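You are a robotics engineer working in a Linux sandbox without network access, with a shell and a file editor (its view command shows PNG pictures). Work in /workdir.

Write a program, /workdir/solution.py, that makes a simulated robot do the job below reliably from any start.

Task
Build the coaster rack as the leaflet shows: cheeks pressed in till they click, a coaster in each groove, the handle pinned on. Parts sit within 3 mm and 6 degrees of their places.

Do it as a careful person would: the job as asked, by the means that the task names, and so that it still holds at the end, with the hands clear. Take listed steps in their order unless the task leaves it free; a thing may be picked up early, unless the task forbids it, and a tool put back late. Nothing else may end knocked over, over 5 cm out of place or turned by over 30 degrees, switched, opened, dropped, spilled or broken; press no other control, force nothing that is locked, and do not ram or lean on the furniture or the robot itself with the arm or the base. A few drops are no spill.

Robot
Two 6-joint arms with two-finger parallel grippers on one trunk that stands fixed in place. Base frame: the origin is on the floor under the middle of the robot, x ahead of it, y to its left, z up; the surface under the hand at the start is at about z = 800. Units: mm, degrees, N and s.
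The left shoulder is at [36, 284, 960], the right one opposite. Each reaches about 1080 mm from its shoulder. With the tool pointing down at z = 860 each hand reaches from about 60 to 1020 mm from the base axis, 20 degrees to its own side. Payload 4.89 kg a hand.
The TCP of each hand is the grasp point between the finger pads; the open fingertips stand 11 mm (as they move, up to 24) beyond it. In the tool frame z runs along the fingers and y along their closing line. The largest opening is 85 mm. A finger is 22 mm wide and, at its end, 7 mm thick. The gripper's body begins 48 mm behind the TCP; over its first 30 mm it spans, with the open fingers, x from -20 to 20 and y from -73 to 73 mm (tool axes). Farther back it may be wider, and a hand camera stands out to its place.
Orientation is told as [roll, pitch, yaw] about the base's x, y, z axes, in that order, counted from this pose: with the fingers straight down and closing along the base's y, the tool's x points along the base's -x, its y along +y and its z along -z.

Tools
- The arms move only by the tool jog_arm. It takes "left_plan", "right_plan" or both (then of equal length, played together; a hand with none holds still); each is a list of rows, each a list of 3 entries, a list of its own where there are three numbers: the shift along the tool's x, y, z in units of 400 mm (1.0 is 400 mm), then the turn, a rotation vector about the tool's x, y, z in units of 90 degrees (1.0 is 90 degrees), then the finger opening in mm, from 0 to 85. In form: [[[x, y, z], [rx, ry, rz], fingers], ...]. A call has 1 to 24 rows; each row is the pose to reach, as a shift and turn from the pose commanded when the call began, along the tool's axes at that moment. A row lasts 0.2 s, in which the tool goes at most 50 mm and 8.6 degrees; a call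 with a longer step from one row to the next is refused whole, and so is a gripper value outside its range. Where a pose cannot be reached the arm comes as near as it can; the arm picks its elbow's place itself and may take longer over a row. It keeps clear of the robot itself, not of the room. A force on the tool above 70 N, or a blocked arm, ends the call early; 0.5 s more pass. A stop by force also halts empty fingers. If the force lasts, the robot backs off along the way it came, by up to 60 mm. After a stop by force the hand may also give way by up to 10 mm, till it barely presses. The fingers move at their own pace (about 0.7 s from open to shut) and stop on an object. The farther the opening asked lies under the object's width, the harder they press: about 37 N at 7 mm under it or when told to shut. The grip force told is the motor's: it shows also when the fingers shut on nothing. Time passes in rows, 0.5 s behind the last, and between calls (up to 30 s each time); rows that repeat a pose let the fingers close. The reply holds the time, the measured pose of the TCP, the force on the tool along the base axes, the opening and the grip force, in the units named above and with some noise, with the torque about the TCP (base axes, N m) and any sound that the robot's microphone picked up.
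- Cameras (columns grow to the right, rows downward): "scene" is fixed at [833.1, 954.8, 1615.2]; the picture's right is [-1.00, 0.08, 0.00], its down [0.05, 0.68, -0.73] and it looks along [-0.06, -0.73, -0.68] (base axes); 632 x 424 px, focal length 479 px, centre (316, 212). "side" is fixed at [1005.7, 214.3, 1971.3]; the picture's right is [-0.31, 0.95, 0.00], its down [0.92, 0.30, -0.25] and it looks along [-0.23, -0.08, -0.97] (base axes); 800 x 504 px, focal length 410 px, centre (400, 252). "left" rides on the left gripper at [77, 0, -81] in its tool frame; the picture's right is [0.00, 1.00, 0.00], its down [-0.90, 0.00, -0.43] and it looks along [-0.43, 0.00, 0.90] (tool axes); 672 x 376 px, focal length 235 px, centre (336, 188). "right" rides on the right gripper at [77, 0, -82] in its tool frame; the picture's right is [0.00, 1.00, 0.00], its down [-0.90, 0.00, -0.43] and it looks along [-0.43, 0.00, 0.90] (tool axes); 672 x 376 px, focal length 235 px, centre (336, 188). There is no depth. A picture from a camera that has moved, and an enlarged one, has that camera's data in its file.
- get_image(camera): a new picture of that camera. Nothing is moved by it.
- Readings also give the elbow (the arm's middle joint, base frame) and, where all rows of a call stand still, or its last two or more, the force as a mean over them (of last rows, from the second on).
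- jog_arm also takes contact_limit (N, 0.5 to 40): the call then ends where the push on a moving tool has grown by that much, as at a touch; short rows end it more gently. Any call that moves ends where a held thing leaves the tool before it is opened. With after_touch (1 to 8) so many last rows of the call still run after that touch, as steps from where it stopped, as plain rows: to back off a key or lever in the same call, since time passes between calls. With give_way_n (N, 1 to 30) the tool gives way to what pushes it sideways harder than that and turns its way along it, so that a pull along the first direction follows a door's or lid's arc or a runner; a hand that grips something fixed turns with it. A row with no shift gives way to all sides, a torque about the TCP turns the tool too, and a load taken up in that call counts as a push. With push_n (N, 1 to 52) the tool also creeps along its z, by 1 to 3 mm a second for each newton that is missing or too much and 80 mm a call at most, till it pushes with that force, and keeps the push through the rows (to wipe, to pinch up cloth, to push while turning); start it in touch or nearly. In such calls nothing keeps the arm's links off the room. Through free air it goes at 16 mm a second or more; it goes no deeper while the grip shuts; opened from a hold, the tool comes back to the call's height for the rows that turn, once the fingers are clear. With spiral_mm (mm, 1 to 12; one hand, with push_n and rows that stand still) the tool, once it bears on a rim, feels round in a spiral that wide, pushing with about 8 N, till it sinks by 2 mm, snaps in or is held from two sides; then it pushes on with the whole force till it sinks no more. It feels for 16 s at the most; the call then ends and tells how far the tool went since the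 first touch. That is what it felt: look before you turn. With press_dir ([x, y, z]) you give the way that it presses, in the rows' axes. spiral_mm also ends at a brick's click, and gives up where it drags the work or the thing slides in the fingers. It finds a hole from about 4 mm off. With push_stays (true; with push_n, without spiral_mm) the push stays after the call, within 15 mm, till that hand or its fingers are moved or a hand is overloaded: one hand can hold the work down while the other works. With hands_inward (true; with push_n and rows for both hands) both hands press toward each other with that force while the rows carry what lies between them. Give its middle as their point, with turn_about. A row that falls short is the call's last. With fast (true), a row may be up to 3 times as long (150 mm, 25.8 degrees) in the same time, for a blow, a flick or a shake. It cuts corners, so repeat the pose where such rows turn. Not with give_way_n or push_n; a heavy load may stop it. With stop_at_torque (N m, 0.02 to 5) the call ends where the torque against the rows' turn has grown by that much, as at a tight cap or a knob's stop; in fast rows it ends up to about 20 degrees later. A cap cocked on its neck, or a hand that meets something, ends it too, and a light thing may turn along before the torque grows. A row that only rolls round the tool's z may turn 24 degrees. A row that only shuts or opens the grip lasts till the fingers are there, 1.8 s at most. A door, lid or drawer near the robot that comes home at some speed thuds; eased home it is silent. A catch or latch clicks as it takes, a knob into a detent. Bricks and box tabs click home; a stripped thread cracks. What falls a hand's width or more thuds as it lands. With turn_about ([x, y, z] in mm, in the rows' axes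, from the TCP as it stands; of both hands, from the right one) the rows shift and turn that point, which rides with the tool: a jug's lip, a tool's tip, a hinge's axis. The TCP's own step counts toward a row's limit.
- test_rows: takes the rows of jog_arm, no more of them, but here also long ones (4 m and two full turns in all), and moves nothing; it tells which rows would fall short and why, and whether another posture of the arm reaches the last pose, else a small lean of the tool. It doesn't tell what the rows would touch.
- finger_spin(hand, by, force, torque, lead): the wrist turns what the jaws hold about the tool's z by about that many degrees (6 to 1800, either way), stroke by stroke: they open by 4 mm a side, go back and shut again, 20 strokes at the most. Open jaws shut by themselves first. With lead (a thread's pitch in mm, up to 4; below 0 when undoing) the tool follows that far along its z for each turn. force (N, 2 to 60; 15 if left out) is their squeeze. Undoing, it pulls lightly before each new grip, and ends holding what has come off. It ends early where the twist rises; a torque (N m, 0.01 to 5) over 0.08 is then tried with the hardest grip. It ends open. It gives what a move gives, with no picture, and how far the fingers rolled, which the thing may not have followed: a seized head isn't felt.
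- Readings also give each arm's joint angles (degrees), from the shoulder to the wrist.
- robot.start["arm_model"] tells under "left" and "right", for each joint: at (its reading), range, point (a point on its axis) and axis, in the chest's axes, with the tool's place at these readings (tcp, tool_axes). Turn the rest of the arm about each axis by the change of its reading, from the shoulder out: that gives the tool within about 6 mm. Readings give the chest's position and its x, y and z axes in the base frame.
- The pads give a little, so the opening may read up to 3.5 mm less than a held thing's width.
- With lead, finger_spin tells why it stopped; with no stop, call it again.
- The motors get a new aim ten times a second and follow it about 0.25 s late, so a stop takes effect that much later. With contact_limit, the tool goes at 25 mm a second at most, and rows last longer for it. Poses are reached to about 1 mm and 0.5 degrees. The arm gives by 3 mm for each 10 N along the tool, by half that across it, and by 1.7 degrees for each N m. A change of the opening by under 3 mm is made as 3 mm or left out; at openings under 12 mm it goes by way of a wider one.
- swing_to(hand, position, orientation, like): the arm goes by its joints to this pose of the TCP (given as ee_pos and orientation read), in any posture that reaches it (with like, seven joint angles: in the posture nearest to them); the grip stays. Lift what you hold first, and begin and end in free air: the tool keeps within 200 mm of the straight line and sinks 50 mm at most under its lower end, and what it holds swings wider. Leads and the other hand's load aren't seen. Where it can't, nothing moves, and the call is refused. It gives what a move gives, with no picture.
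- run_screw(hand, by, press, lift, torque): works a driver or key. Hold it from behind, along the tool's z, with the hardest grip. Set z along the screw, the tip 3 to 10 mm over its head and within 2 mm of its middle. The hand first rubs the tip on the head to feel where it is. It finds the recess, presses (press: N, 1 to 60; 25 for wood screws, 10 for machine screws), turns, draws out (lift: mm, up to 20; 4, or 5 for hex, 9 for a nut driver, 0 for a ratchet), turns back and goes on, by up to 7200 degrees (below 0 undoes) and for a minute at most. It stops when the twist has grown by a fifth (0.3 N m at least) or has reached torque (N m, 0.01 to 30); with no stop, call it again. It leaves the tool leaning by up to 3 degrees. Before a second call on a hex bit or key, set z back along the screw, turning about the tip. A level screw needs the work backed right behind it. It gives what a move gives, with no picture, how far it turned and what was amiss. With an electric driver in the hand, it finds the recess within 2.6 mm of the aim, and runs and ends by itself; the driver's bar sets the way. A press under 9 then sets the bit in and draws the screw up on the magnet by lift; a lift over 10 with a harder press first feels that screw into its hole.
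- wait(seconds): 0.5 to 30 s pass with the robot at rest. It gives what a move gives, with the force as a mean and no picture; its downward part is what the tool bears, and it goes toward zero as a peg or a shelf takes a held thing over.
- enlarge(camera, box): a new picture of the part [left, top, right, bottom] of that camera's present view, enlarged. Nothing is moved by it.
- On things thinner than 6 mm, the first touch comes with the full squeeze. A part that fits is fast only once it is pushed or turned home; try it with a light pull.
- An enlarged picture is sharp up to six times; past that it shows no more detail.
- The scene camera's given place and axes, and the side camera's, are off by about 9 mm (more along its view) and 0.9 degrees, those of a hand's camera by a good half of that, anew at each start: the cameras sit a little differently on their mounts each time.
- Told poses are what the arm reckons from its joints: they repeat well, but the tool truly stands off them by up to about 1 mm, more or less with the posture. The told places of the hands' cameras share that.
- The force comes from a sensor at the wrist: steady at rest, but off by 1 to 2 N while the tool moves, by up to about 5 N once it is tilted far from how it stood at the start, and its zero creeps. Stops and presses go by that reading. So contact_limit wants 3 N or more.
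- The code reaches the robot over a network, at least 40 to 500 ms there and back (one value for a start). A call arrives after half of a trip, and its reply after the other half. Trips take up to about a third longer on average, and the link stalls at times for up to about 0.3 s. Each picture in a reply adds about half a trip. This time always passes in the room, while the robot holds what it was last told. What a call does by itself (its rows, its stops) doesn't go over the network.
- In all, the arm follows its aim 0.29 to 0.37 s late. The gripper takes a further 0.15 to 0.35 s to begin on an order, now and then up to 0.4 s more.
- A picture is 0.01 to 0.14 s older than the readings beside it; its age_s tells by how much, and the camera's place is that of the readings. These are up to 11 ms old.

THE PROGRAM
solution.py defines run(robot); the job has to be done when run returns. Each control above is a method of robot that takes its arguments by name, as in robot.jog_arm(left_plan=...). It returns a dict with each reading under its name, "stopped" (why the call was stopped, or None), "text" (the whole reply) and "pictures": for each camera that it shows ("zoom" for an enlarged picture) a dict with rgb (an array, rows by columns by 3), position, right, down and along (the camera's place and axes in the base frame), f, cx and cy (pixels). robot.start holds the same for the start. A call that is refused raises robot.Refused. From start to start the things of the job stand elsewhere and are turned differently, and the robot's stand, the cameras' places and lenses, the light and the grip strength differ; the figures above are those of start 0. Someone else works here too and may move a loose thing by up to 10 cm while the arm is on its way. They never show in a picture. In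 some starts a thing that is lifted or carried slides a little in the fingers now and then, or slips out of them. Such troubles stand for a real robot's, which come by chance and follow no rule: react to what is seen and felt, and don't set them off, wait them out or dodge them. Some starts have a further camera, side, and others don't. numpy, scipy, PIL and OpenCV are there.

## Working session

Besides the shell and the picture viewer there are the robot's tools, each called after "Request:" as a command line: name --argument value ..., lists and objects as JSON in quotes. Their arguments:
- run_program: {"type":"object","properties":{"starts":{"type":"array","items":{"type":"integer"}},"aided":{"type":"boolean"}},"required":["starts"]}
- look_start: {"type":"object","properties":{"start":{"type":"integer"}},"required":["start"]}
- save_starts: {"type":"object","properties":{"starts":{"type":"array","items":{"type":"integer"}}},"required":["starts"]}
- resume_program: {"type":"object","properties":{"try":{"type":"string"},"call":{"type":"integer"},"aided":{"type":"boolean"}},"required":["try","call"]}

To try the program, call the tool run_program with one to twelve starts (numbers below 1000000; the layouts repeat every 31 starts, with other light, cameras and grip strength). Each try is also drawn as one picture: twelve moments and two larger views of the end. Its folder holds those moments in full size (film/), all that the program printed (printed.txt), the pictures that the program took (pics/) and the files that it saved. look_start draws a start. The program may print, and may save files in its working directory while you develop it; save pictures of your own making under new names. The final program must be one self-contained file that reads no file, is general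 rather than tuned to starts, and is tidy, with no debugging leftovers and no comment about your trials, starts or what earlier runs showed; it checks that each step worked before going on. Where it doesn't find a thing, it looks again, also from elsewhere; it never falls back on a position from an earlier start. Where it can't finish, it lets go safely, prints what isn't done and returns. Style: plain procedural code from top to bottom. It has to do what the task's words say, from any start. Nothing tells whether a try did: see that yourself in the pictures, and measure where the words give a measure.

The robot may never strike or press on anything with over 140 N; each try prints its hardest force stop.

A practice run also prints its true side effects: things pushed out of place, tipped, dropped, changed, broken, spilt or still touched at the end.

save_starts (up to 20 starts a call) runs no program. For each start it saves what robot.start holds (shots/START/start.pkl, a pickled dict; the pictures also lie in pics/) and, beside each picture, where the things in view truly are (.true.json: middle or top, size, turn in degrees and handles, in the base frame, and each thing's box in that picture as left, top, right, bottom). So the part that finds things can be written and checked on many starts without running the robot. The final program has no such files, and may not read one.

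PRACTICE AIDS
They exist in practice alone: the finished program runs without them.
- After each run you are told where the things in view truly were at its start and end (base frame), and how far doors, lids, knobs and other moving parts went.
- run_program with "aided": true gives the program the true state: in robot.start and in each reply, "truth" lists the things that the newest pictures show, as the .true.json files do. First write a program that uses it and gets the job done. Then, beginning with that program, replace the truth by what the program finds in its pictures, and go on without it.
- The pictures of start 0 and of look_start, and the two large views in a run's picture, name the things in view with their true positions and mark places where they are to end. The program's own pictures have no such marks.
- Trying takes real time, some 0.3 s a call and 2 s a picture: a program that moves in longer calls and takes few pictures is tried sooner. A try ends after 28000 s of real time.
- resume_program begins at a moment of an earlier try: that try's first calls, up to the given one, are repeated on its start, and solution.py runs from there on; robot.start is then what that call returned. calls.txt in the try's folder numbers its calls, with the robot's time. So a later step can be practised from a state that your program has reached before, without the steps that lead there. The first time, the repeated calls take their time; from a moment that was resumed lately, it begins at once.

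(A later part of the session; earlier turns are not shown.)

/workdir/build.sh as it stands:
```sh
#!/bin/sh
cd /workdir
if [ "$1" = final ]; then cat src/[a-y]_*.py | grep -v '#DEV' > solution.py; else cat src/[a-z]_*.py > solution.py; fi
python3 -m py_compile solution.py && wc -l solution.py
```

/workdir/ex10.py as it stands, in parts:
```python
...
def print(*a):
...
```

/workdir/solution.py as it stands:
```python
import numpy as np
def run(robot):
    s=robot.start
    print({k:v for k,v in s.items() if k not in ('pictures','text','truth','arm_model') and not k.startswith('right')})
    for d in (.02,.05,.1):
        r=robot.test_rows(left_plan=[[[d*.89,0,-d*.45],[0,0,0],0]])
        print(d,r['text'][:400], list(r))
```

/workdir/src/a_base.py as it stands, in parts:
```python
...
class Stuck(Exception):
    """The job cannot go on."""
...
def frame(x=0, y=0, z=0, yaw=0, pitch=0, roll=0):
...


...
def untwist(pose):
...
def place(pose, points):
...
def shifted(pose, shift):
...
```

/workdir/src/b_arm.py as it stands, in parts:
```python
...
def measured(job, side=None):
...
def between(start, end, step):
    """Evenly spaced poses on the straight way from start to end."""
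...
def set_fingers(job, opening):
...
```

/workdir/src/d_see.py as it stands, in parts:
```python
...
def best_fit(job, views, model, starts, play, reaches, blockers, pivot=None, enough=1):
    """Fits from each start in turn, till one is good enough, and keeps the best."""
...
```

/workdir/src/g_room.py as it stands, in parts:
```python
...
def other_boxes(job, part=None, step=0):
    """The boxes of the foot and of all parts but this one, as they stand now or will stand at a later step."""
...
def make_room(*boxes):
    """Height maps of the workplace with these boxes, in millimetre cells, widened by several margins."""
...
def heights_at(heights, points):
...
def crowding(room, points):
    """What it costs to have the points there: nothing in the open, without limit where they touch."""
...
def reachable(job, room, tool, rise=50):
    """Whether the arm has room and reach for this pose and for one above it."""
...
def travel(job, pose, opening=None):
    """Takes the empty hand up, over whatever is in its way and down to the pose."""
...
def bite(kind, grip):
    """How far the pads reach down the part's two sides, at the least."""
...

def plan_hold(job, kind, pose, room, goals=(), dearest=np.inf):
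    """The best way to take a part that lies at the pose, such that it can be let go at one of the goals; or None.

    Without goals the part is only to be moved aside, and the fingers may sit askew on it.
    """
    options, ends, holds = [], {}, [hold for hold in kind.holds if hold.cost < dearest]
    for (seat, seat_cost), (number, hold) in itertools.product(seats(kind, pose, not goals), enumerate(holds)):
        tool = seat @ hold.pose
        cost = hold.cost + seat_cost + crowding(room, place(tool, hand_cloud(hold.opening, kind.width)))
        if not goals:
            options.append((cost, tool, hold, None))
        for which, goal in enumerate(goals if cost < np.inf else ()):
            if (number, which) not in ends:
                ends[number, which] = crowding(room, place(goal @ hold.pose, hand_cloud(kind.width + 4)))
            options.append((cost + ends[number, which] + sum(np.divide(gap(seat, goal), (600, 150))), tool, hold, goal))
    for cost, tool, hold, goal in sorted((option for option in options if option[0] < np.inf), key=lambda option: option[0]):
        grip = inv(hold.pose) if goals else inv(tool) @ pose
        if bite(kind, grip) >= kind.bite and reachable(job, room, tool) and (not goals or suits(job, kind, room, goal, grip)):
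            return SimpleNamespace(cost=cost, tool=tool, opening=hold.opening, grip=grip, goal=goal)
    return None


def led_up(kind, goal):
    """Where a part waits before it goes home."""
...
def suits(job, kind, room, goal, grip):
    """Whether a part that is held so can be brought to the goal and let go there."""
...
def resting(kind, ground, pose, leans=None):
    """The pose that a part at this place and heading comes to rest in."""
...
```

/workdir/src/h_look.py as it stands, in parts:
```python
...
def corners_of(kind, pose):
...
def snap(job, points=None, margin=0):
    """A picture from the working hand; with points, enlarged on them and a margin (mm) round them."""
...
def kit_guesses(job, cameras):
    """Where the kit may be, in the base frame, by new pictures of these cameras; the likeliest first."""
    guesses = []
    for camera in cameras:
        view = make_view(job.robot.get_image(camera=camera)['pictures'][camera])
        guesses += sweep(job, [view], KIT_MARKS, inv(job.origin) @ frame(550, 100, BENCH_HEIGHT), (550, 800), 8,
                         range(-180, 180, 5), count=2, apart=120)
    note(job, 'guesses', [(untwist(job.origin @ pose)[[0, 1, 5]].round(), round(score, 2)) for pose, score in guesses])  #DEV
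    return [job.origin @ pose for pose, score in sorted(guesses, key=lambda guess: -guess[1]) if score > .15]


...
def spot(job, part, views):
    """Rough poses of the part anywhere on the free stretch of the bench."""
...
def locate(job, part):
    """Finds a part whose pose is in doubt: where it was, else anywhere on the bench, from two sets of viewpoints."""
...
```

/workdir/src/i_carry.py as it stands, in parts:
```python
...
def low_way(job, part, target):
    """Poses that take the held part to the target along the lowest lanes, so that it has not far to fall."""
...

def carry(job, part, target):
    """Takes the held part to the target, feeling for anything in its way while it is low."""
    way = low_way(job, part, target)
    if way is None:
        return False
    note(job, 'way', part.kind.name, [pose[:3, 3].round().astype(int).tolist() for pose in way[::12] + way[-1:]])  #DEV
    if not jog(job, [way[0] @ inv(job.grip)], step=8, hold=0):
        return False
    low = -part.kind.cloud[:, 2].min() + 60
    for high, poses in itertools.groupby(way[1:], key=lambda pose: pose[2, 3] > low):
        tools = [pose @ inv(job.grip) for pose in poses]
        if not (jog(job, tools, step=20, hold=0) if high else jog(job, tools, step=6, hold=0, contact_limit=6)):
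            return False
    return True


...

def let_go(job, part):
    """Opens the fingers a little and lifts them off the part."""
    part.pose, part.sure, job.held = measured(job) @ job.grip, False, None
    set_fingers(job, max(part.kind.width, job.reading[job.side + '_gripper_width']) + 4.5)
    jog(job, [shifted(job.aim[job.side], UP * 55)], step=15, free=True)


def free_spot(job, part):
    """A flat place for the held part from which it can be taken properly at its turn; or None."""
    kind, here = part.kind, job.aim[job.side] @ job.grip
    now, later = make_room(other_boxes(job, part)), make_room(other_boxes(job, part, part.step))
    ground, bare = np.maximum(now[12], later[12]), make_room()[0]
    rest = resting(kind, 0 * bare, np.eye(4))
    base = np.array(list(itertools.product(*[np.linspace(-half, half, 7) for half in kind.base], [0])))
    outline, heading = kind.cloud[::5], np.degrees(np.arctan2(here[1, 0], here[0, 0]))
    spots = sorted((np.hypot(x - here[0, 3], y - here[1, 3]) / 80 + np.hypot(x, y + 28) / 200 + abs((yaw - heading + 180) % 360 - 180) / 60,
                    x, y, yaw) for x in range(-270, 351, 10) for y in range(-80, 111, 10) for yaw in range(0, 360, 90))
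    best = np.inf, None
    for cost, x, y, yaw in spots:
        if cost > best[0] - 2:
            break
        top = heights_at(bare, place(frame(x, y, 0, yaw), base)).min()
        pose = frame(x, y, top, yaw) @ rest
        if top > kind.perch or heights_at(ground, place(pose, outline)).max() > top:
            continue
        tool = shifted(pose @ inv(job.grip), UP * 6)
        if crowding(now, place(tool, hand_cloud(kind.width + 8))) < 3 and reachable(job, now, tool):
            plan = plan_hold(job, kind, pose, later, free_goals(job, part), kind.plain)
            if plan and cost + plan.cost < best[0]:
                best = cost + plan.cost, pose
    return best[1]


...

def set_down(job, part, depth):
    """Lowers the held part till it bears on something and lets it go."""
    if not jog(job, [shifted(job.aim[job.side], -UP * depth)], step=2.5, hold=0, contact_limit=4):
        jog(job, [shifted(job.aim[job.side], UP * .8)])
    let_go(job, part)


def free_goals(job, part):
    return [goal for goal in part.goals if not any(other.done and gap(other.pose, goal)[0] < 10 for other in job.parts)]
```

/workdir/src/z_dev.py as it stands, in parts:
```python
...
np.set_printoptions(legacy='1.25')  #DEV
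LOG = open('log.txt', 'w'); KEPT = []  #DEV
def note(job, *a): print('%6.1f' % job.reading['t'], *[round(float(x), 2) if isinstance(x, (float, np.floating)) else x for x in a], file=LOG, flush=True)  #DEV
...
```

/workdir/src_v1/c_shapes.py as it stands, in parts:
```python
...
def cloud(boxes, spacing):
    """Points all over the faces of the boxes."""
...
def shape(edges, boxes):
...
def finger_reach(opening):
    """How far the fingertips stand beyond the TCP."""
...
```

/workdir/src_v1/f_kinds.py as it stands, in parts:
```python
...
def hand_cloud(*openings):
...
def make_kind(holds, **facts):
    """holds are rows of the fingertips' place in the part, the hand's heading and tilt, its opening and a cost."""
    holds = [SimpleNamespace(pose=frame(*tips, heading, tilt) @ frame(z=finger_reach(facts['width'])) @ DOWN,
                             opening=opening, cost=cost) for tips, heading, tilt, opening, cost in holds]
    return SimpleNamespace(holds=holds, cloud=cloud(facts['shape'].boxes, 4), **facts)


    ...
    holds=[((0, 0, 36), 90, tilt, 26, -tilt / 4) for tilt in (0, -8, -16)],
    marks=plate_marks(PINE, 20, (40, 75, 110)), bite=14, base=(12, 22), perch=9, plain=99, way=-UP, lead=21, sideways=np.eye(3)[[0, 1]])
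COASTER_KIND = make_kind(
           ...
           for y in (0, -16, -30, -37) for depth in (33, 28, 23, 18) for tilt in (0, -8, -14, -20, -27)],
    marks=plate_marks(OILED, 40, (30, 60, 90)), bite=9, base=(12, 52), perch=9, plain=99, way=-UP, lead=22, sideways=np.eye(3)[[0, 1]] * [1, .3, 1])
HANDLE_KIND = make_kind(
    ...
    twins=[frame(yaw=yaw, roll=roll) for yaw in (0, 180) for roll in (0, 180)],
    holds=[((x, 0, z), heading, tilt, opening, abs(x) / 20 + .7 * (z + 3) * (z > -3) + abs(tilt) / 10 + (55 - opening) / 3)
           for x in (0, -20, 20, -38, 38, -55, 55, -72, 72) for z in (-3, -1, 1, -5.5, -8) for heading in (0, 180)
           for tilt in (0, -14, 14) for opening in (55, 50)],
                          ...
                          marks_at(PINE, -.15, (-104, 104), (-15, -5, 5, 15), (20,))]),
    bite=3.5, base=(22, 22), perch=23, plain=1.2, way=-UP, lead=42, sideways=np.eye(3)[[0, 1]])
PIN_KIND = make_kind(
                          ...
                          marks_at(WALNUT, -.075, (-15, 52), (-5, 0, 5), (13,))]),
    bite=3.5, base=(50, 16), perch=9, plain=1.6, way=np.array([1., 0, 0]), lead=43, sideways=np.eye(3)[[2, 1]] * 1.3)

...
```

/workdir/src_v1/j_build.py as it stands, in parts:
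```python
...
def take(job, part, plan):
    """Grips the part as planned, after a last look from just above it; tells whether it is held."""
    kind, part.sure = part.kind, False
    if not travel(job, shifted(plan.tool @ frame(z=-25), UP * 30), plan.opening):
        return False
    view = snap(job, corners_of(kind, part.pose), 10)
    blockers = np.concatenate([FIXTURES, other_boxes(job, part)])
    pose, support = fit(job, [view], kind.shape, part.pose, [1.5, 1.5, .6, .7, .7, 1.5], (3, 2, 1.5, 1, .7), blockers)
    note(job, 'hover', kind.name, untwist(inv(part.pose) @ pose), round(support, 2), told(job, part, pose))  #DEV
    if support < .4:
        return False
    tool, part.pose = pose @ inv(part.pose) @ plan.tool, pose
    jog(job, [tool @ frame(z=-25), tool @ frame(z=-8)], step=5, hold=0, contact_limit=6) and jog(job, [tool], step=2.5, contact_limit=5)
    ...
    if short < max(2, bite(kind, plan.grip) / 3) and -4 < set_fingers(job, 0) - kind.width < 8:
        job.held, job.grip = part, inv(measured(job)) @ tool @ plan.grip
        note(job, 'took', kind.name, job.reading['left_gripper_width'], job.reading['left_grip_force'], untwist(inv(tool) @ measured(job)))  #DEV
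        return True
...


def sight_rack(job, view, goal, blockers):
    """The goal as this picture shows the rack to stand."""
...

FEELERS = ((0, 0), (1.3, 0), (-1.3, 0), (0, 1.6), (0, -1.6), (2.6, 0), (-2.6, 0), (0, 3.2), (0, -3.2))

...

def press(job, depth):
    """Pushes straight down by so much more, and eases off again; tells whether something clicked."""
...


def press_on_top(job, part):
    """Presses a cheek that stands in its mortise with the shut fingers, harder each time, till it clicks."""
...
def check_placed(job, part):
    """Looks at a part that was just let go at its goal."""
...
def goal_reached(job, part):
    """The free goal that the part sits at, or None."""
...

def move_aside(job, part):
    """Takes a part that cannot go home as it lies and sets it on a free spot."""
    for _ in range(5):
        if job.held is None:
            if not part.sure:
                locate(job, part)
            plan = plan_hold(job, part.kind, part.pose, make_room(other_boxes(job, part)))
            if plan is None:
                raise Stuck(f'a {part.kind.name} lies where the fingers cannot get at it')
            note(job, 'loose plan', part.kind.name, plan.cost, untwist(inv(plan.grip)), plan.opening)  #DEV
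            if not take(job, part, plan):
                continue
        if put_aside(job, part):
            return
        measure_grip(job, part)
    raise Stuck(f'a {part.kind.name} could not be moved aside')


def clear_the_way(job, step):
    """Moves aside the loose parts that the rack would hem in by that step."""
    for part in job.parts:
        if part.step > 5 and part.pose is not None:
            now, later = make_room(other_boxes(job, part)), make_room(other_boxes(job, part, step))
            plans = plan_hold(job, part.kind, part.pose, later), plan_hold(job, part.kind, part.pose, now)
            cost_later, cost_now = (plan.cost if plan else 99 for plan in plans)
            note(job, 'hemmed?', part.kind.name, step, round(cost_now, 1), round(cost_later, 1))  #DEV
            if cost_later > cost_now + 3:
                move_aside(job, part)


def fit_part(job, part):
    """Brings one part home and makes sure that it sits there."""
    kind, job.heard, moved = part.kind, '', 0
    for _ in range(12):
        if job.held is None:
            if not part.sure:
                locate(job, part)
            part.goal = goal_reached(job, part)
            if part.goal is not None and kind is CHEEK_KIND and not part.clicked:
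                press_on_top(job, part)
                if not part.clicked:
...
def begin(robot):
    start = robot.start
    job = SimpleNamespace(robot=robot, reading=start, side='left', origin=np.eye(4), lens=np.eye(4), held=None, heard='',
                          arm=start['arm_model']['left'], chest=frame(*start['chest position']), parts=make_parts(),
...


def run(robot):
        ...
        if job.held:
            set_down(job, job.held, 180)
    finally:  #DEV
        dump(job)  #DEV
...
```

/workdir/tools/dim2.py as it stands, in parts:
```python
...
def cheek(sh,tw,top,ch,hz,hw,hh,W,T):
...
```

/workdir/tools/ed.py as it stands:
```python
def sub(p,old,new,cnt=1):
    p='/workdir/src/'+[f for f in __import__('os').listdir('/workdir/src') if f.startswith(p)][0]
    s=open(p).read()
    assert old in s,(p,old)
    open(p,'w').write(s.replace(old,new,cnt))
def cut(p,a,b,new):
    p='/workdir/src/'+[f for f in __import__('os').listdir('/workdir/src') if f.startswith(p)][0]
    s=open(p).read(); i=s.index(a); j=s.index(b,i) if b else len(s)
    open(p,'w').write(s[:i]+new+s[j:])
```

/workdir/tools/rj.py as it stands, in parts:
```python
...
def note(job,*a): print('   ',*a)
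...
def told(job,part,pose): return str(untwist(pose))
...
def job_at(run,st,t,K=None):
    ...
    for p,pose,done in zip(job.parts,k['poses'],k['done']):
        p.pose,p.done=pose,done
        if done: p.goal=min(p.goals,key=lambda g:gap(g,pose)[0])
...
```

```bash
cd /workdir; python3 - <<'E'
exec(open('tools/ed.py').read())
cut('i_',"def carry(","def let_go",'''def strain(job):
    """The torque on the tool and the fingers' opening, each in units of what shows a snag."""
    return np.r_[np.divide(job.reading[job.side + '_wrist_torque'], .12), job.reading[job.side + '_gripper_width'] / .9]


def carry(job, part, target):
    """Takes the held part to the target in short stretches, and backs off from anything it snags on."""
    way = low_way(job, part, target)
    if way is None:
        return False
    note(job, 'way', part.kind.name, [pose[:3, 3].round().astype(int).tolist() for pose in way[::14] + way[-1:]])  #DEV
    tools, low = [way[0] @ inv(job.grip)], -part.kind.cloud[:, 2].min() + 60
    if not jog(job, tools, step=8, hold=0):
        return False
    for pose in way[1:]:
        tools += between(tools[-1], pose @ inv(job.grip), 6)
    for high, group in itertools.groupby(tools[1:], key=lambda tool: (tool @ job.grip)[2, 3] > low):
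        group, count = list(group), 20 if high else part.kind.stretch
        for first in range(0, len(group), count):
            start, before, stretch = job.aim[job.side], strain(job), group[first:first + count]
            ended = jog(job, stretch, hold=0) if high else jog(job, stretch, hold=0, contact_limit=4.5)
            STRAINS.append(norm(strain(job) - before))  #DEV
            if not ended or norm(strain(job) - before) > 1:
                note(job, 'SNAG', ended, strain(job) - before, (job.aim['left'] @ job.grip)[:3, 3])  #DEV
                if holding(job, part):
                    jog(job, between(job.aim[job.side], start, 4)[:4], step=6)
                return False
    note(job, 'strains', np.sort(STRAINS)[-4:]); STRAINS.clear()  #DEV
    return True


def holding(job, part):
    return job.reading[job.side + '_gripper_width'] > part.kind.width - 5


def measure_grip(job, part, also=np.zeros((0, 3))):
    """Looks how the part sits in the fingers. Returns the picture and that pose, or None if the part is gone."""
    kind, tool = part.kind, measured(job)
    pose, pads = tool @ job.grip, tool @ frame(z=finger_reach(kind.width) - 6)
    if not holding(job, part):
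        part.pose, job.held = resting(kind, make_room(other_boxes(job, part))[0], pose), None
        note(job, 'LOST', kind.name, told(job, part, pose))  #DEV
        return None
    view = snap(job, np.concatenate([corners_of(kind, pose), also]), 8)
    starts = [pads @ frame(0, y, z, pitch=pitch) @ inv(pads) @ pose for z in (0, 2.5) for y in (0, 1.5, -1.5) for pitch in (0, 1, -1)]
    seen, support = best_fit(job, [view], kind.shape, starts, [1.2, 1.5, 1.2, .8, 1, .4], (2, 1.2, .8, .6), NOTHING, pads, .87)
    note(job, 'grip', kind.name, untwist(inv(pads) @ seen @ inv(pose) @ pads), round(support, 2), told(job, part, seen))  #DEV
    if support < .8:
        drops = np.arange(-4, bite(kind, job.grip), 4)
        starts = [shifted(pads @ frame(x, pitch=pitch) @ inv(pads) @ pose, -UP * drop) for x in (0, -4, 4) for drop in drops
                  for pitch in (0, -2, 2, -4, 4, -6.5, 6.5, -9, 9, -12, 12, -16, 16, -21, 21, -27, 27)]
        slid, better = best_fit(job, [view], kind.shape, starts, [4, 1, 4, 2, 3, .4], (2.5, 2, 1.5, 1, .7), NOTHING, pads, .85)
        note(job, 'slid?', untwist(inv(pads) @ slid @ inv(pose) @ pads), round(better, 2), told(job, part, slid))  #DEV
        if better > support + .08:
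            seen, support, job.grip = slid, better, inv(tool) @ slid
    if support > .8:
        between_pads = inv(pads) @ seen
        normal = between_pads[:3, abs(between_pads[1, :3]).argmax()]
        job.skew += (normal @ between_pads[:3, 3] / normal[1] - job.skew) / 2
    return view, inv(tool) @ seen


''')
cut('i_',"def free_spot(","def set_down",'''def free_spot(job, part, here, grip):
    """A flat place near here for the part, held so, and how to take it from there at its turn; or None."""
    kind = part.kind
    now, later = make_room(other_boxes(job, part)), make_room(other_boxes(job, part, part.step))
    ground, bare = {margin: np.maximum(now[margin], later[margin]) for margin in now}, make_room()[0]
    rest = resting(kind, 0 * bare, np.eye(4))
    base = np.array(list(itertools.product(*[np.linspace(-half, half, 7) for half in kind.base], [0])))
    outline, heading = kind.cloud[::5] + UP * 2, np.degrees(np.arctan2(here[1, 0], here[0, 0]))
    spots = sorted((np.hypot(x - here[0, 3], y - here[1, 3]) / 60 + np.hypot(x, y + 28) / 200 + abs((yaw - heading + 180) % 360 - 180) / 45,
                    x, y, yaw) for x in range(-270, 351, 10) for y in range(-80, 121, 5) for yaw in range(0, 360, 90))
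    best = np.inf, None
    for cost, x, y, yaw in spots:
        if cost > best[0] - 3:
            break
        top = heights_at(bare, place(frame(x, y, 0, yaw), base)).min()
        pose = frame(x, y, top, yaw) @ rest
        cost += crowding(ground, place(pose, outline)) if top <= kind.perch else np.inf
        if cost >= best[0]:
            continue
        tool = shifted(pose @ inv(grip), UP * 3)
        cost += crowding(now, place(tool, hand_cloud(kind.width + 8)))
        if cost < best[0] and reachable(job, now, tool):
            plan = plan_hold(job, kind, pose, later, free_goals(job, part), kind.plain, tool if kind.stands else None)
            if plan and cost + plan.cost < best[0]:
                best = cost + plan.cost, (pose, plan)
    note(job, 'spot', part.kind.name, best[0], best[1] and untwist(best[1][0]))  #DEV
    return best[1]


def put_aside(job, part):
    """Sets the held part down on a free spot. One that stands on edge is taken anew without leaving the fingers."""
    found = free_spot(job, part, job.aim[job.side] @ job.grip, job.grip)
    if found is None:
        raise Stuck(f'there is no room to set a {part.kind.name} down')
    pose, plan = found
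    if not carry(job, part, shifted(pose, UP * CLEARANCE)):
        measure_grip(job, part)
        return
    set_down(job, CLEARANCE + 6)
    if not part.kind.stands:
        let_go(job, part)
        part.pose = pose
        return
    set_fingers(job, part.kind.width + 7)
    jog(job, [plan.tool @ frame(y=-job.skew)], step=4, contact_limit=5)
    set_fingers(job, 0)
    job.grip, part.goal = inv(measured(job)) @ pose, plan.goal
    jog(job, [shifted(job.aim[job.side], UP * CLEARANCE)], step=5)
    measure_grip(job, part)


''')
cut('i_',"def set_down","def free_goals",'''def set_down(job, depth):
    """Lowers the held part till it bears on something."""
    if not jog(job, [shifted(job.aim[job.side], -UP * depth)], step=2.5, hold=0, contact_limit=4):
        jog(job, [shifted(job.aim[job.side], UP * .8)])


''')
sub('g_',"goals=(), dearest=np.inf):","goals=(), dearest=np.inf, like=None):")
sub('g_',"and the fingers may sit askew on it.\n","and the fingers may sit askew on it.\n    With like, they are to close the same way as those of that pose.\n")
sub('g_',"""        tool = seat @ hold.pose
""","""        tool = seat @ hold.pose
        if like is not None and tool[:3, 1] @ like[:3, 1] < .9:
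            continue
""")
sub('f_',"bite=14, base=(12, 22), perch=9, plain=99,","bite=14, base=(10, 20), perch=9, plain=99, stands=True, stretch=3,")
sub('f_',"bite=9, base=(12, 52), perch=9, plain=99,","bite=12, base=(10, 50), perch=9, plain=99, stands=True, stretch=4,")
sub('f_',"perch=23, plain=1.2,","perch=23, plain=2.5, stands=False, stretch=20,")
sub('f_',"perch=9, plain=1.6,","perch=9, plain=1.6, stands=False, stretch=20,")
sub('f_',"abs(x) / 20 + .7 * (z + 3) * (z > -3) + abs(tilt) / 10","abs(x) / 20 + .7 * (z + 3) * (z > -3) + (z + 11) / 6 + abs(tilt) / 10")
sub('f_',"for z in (-3, -1, 1, -5.5, -8)","for z in (-3, -1, 1, -5.5, -8, -11)")
sub('z_',"KEPT = []","KEPT = []; STRAINS = []")

sub('j_',"tool, part.pose = pose @ inv(part.pose) @ plan.tool, pose","tool, part.pose = pose @ inv(part.pose) @ plan.tool @ frame(y=-job.skew), pose")
sub('j_',"inv(measured(job)) @ tool @ plan.grip","inv(measured(job)) @ tool @ frame(y=job.skew) @ plan.grip")
cut('j_',"FEELERS =","def press(",'''def corner_in(job, goal, grip, sides):
    """Finds the mortise with one corner of the tilted cheek, draws that into the mortise's corner and rights the cheek."""
    corner = frame(*np.multiply(sides, (6, 16)), -72)

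    def tool(along, height, share):
        tilt = frame(*np.multiply(sides, along), 11 + height, 0, 7 * share * sides[0], -3 * share * sides[1])
        return goal @ corner @ tilt @ inv(corner) @ inv(grip)

    if not jog(job, [tool(-2.4, 9, 1), tool(-2.4, 4, 1)], step=4, contact_limit=6):
        return False
    job.aim[job.side] = measured(job)
    jog(job, [tool(-2.4, -5, 1)], step=1.5, hold=0, contact_limit=3.5)
    depth = (measured(job) - tool(-2.4, 0, 1))[2, 3]
    note(job, 'corner', depth, job.reading['left_wrist_force'])  #DEV
    return jog(job, [tool(-2.4, depth - .7, 1), tool(2.2, depth - .9, 1), tool(2.2, depth - 2.4, .8), tool(1.5, depth - 3.4, .5),
                     tool(.5, depth - 4.4, 0)], step=2, hold=0, contact_limit=12)


FEELERS = ((0, 0), (1.3, 0), (-1.3, 0), (0, 1.6), (0, -1.6), (2.6, 0), (-2.6, 0), (0, 3.2), (0, -3.2))


def insert(job, part):
    """Feels the held part home, trying a little to the sides where it meets a rim; tells whether it is there."""
    kind, way = part.kind, part.goal[:3, :3] @ part.kind.way
    for feeler, sides in zip(FEELERS, itertools.cycle(((1, -1), (-1, -1), (1, 1), (-1, 1)))):
        looked = measure_grip(job, part, part.goal[None, :3, 3])
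        if looked is None or not well_held(job, part):
            return False
        view, grip = looked
        goal = sight_rack(job, view, part.goal, measured(job) @ grip @ kind.shape.boxes) @ frame(*feeler @ kind.sideways)
        tool, job.aim[job.side] = goal @ inv(grip), measured(job)
        if kind is CHEEK_KIND:
            lined = corner_in(job, goal, grip, sides)
        elif lined := jog(job, [shifted(tool, way * (6 - kind.lead))], step=4, contact_limit=6):
            job.aim[job.side] = measured(job)
            jog(job, [shifted(tool, way * (7 - kind.lead))], hold=0)
        if lined:
            jog(job, [shifted(tool, way * 5)], step=2.2, hold=0, contact_limit=5)
        short = (tool - measured(job))[:3, 3] @ way
        note(job, 'fed', kind.name, feeler, 'short', round(short, 1), untwist(inv(tool) @ measured(job)), job.reading['left_wrist_force'])  #DEV
        if not holding(job, part) or short < 5:
            return True
        jog(job, [shifted(tool, -way * kind.lead)], step=6)
    return False


def well_held(job, part):
    """Whether the part sits deep enough in the fingers, and so that the hand has room at its goal."""
    return (part.goal is not None and bite(part.kind, job.grip) >= part.kind.bite
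            and suits(job, part.kind, make_room(other_boxes(job, part)), part.goal, job.grip))


''')
cut('j_',"def move_aside(","BENCH_HEIGHT",'''def move_aside(job, part):
    """Sets a loose part on a free spot, if there is one."""
    for _ in range(8):
        if job.held:
            put_aside(job, part)
            if not job.held:
                return
            continue
        if not part.sure:
            locate(job, part)
        plan = plan_hold(job, part.kind, part.pose, make_room(other_boxes(job, part)))
        if plan is None or not free_spot(job, part, plan.tool @ plan.grip, plan.grip):
            return
        note(job, 'loose plan', part.kind.name, plan.cost, untwist(inv(plan.grip)), plan.opening)  #DEV
        take(job, part, plan)
    if job.held:
        raise Stuck(f'a {part.kind.name} could not be moved aside')


def clear_the_way(job, step):
    """Moves aside the loose parts that the rack would hem in by that step."""
    for part in job.parts:
        if part.step > 5 and part.pose is not None:
            now, later = make_room(other_boxes(job, part)), make_room(other_boxes(job, part, step))
            plans = plan_hold(job, part.kind, part.pose, later), plan_hold(job, part.kind, part.pose, now)
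            cost_later, cost_now = (plan.cost if plan else 99 for plan in plans)
            note(job, 'hemmed?', part.kind.name, step, round(cost_now, 1), round(cost_later, 1))  #DEV
            if cost_later > cost_now + 4:
                move_aside(job, part)


def fit_part(job, part):
    """Brings one part home and makes sure that it sits there."""
    kind, job.heard = part.kind, ''
    for _ in range(24):
        if job.held and not well_held(job, part):
            put_aside(job, part)
        elif job.held:
            if carry(job, part, led_up(kind, part.goal)) and insert(job, part):
                if kind is CHEEK_KIND:
                    part.clicked = press(job, 9)
                let_go(job, part)
                check_placed(job, part)
            elif job.held:
                measure_grip(job, part)
        elif not part.sure:
            locate(job, part)
        elif (goal := goal_reached(job, part)) is None:
            room = make_room(other_boxes(job, part))
            plan = plan_hold(job, kind, part.pose, room, free_goals(job, part)) or plan_hold(job, kind, part.pose, room)
            note(job, 'plan', kind.name, plan and (round(plan.cost, 1), untwist(inv(plan.grip)), plan.opening, plan.goal is not None and plan.goal[0, 3]))  #DEV
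            if plan is None:
                raise Stuck(f'a {kind.name} lies where the fingers cannot get at it')
            part.goal = plan.goal
            take(job, part, plan)
        elif kind is CHEEK_KIND and not part.clicked:
            press_on_top(job, part)
            if not part.clicked:
                raise Stuck('a cheek did not click')
        else:
            part.goal, part.done = goal, True
            return
    raise Stuck(f'a {kind.name} would not go home')


''')
sub('j_',"held=None, heard='',","held=None, heard='', skew=0,")
sub('j_',"            set_down(job, job.held, 180)\n","            set_down(job, 180)\n            let_go(job, job.held)\n")
sub('j_',"""plan.opening):
        return False
    view""","""plan.opening):
        note(job, 'NO TRAVEL')  #DEV
        return False
    view""")
E
./build.sh; sed -i "s/p.pose,p.done=pose,done/p.pose,p.done,p.sure=pose,done,True/" tools/rj.py
cat > t11.py <<'E'
exec(open('tools/rj.py').read())
import time
def jog(job,way,*a,**k): print('jog',len(way),untwist(way[-2 if len(way)>1 else 0])); return True
for st,step in ((2,8),(4,4),(7,6),(9,6)):
    job=job_at('020',st,1e4); part=job.parts[step]; job.opening['left']=26
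    room=make_room(other_boxes(job,part))
    plan=plan_hold(job,part.kind,part.pose,room,free_goals(job,part) if st!=9 else ())
    print(st,plan.cost,untwist(inv(plan.grip)),travel(job,shifted(plan.tool @ frame(z=-25), UP * 30),plan.opening))
for st in (1,9):
    job=job_at('020',st,130 if st==1 else 220); part=job.parts[6]; t=time.time()
    plan=plan_hold(job,part.kind,part.pose,make_room(other_boxes(job,part)))
    f=free_spot(job,part,plan.tool@plan.grip,plan.grip); print(time.time()-t, f and f[1].cost)
job=job_at('020',3,374.4); part=job.parts[5]; t=time.time(); f=free_spot(job,part,job.aim['left']@job.grip,job.grip); print(time.time()-t,f and (f[1].cost,untwist(inv(f[1].grip))))
E
python3 t11.py
```

```text
1377 solution.py
jog 9 [291.3  68.2 200.  -37.1 173.4   7.1]
2 2.3133133988315953 [  -5.   -0.   22. -180.    0.    0.] True
jog 4 [-233.3    0.9  200.  -126.4  126.4    7.5]
4 6.12066817522992 [  -0.    -0.    38.5 -127.3  127.3    0. ] True
jog 9 [ 41.3  97.5 200.  -32.2 175.   15.4]
7 4.344109203181064 [ 38.    0.   19.5   0.  180.    0. ] True
jog 12 [   0.2   64.   200.     0.1 -178.7   -7.6]
9 0.03873629613817099 [  0.   -0.1  11.5   0.  180.    0.5] True
    spot handle inf None
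1.6111154556274414 None
    spot handle inf None
1.6463325023651123 None
    spot coaster 10.079014273133968 [-10.  110.   47.5  -0.   -0.  -90. ]
27.10805058479309 (5.8318883831118375, array([  -0. ,   -0. ,   38.5, -127.3,  127.3,    0. ]))
```

```bash
cd /workdir; python3 - <<'E'
exec(open('tools/ed.py').read())
sub('f_',"base=(10, 50)","base=(9, 24)")
sub('i_',"""    best = np.inf, None
    for cost, x, y, yaw in spots:
        if cost > best[0] - 3:
            break
""","""    best, limit = (np.inf, None), np.inf
    for cost, x, y, yaw in spots:
        if cost > limit:
            break
""")
sub('i_',"if cost >= best[0]:","if cost >= limit:")
sub('i_',"if cost < best[0] and reachable","if cost < limit and reachable")
sub('i_',"                best = cost + plan.cost, (pose, plan)\n","                best, limit = (cost + plan.cost, (pose, plan)), cost + min(1, plan.cost / 4)\n")
sub('g_',"""[hold for hold in kind.holds if hold.cost < dearest]""","""[hold for hold in kind.holds if hold.cost < dearest and (goals or not hold.through)]""")
sub('f_',"opening=opening, cost=cost) for","opening=opening, cost=cost, through=tips[2] < floor + 1.5) for")
sub('f_',"    holds = [SimpleNamespace(pose","    floor = cloud(facts['shape'].boxes, 99)[:, 2].min()\n    holds = [SimpleNamespace(pose")
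E
./build.sh; python3 t11.py | tail -6
```

```text
1378 solution.py
    spot handle 6.904931769166795 [200.   5.  29.   0.   0.   0.]
0.9814319610595703 1.7145776411232623
    spot handle 6.902169849317116 [200.   5.  29.   0.   0.   0.]
0.9899821281433105 1.7145776411232623
    spot coaster 10.079014273133968 [-10.  110.   47.5  -0.   -0.  -90. ]
6.603379249572754 (5.8318883831118375, array([  -0. ,   -0. ,   38.5, -127.3,  127.3,    0. ]))
```

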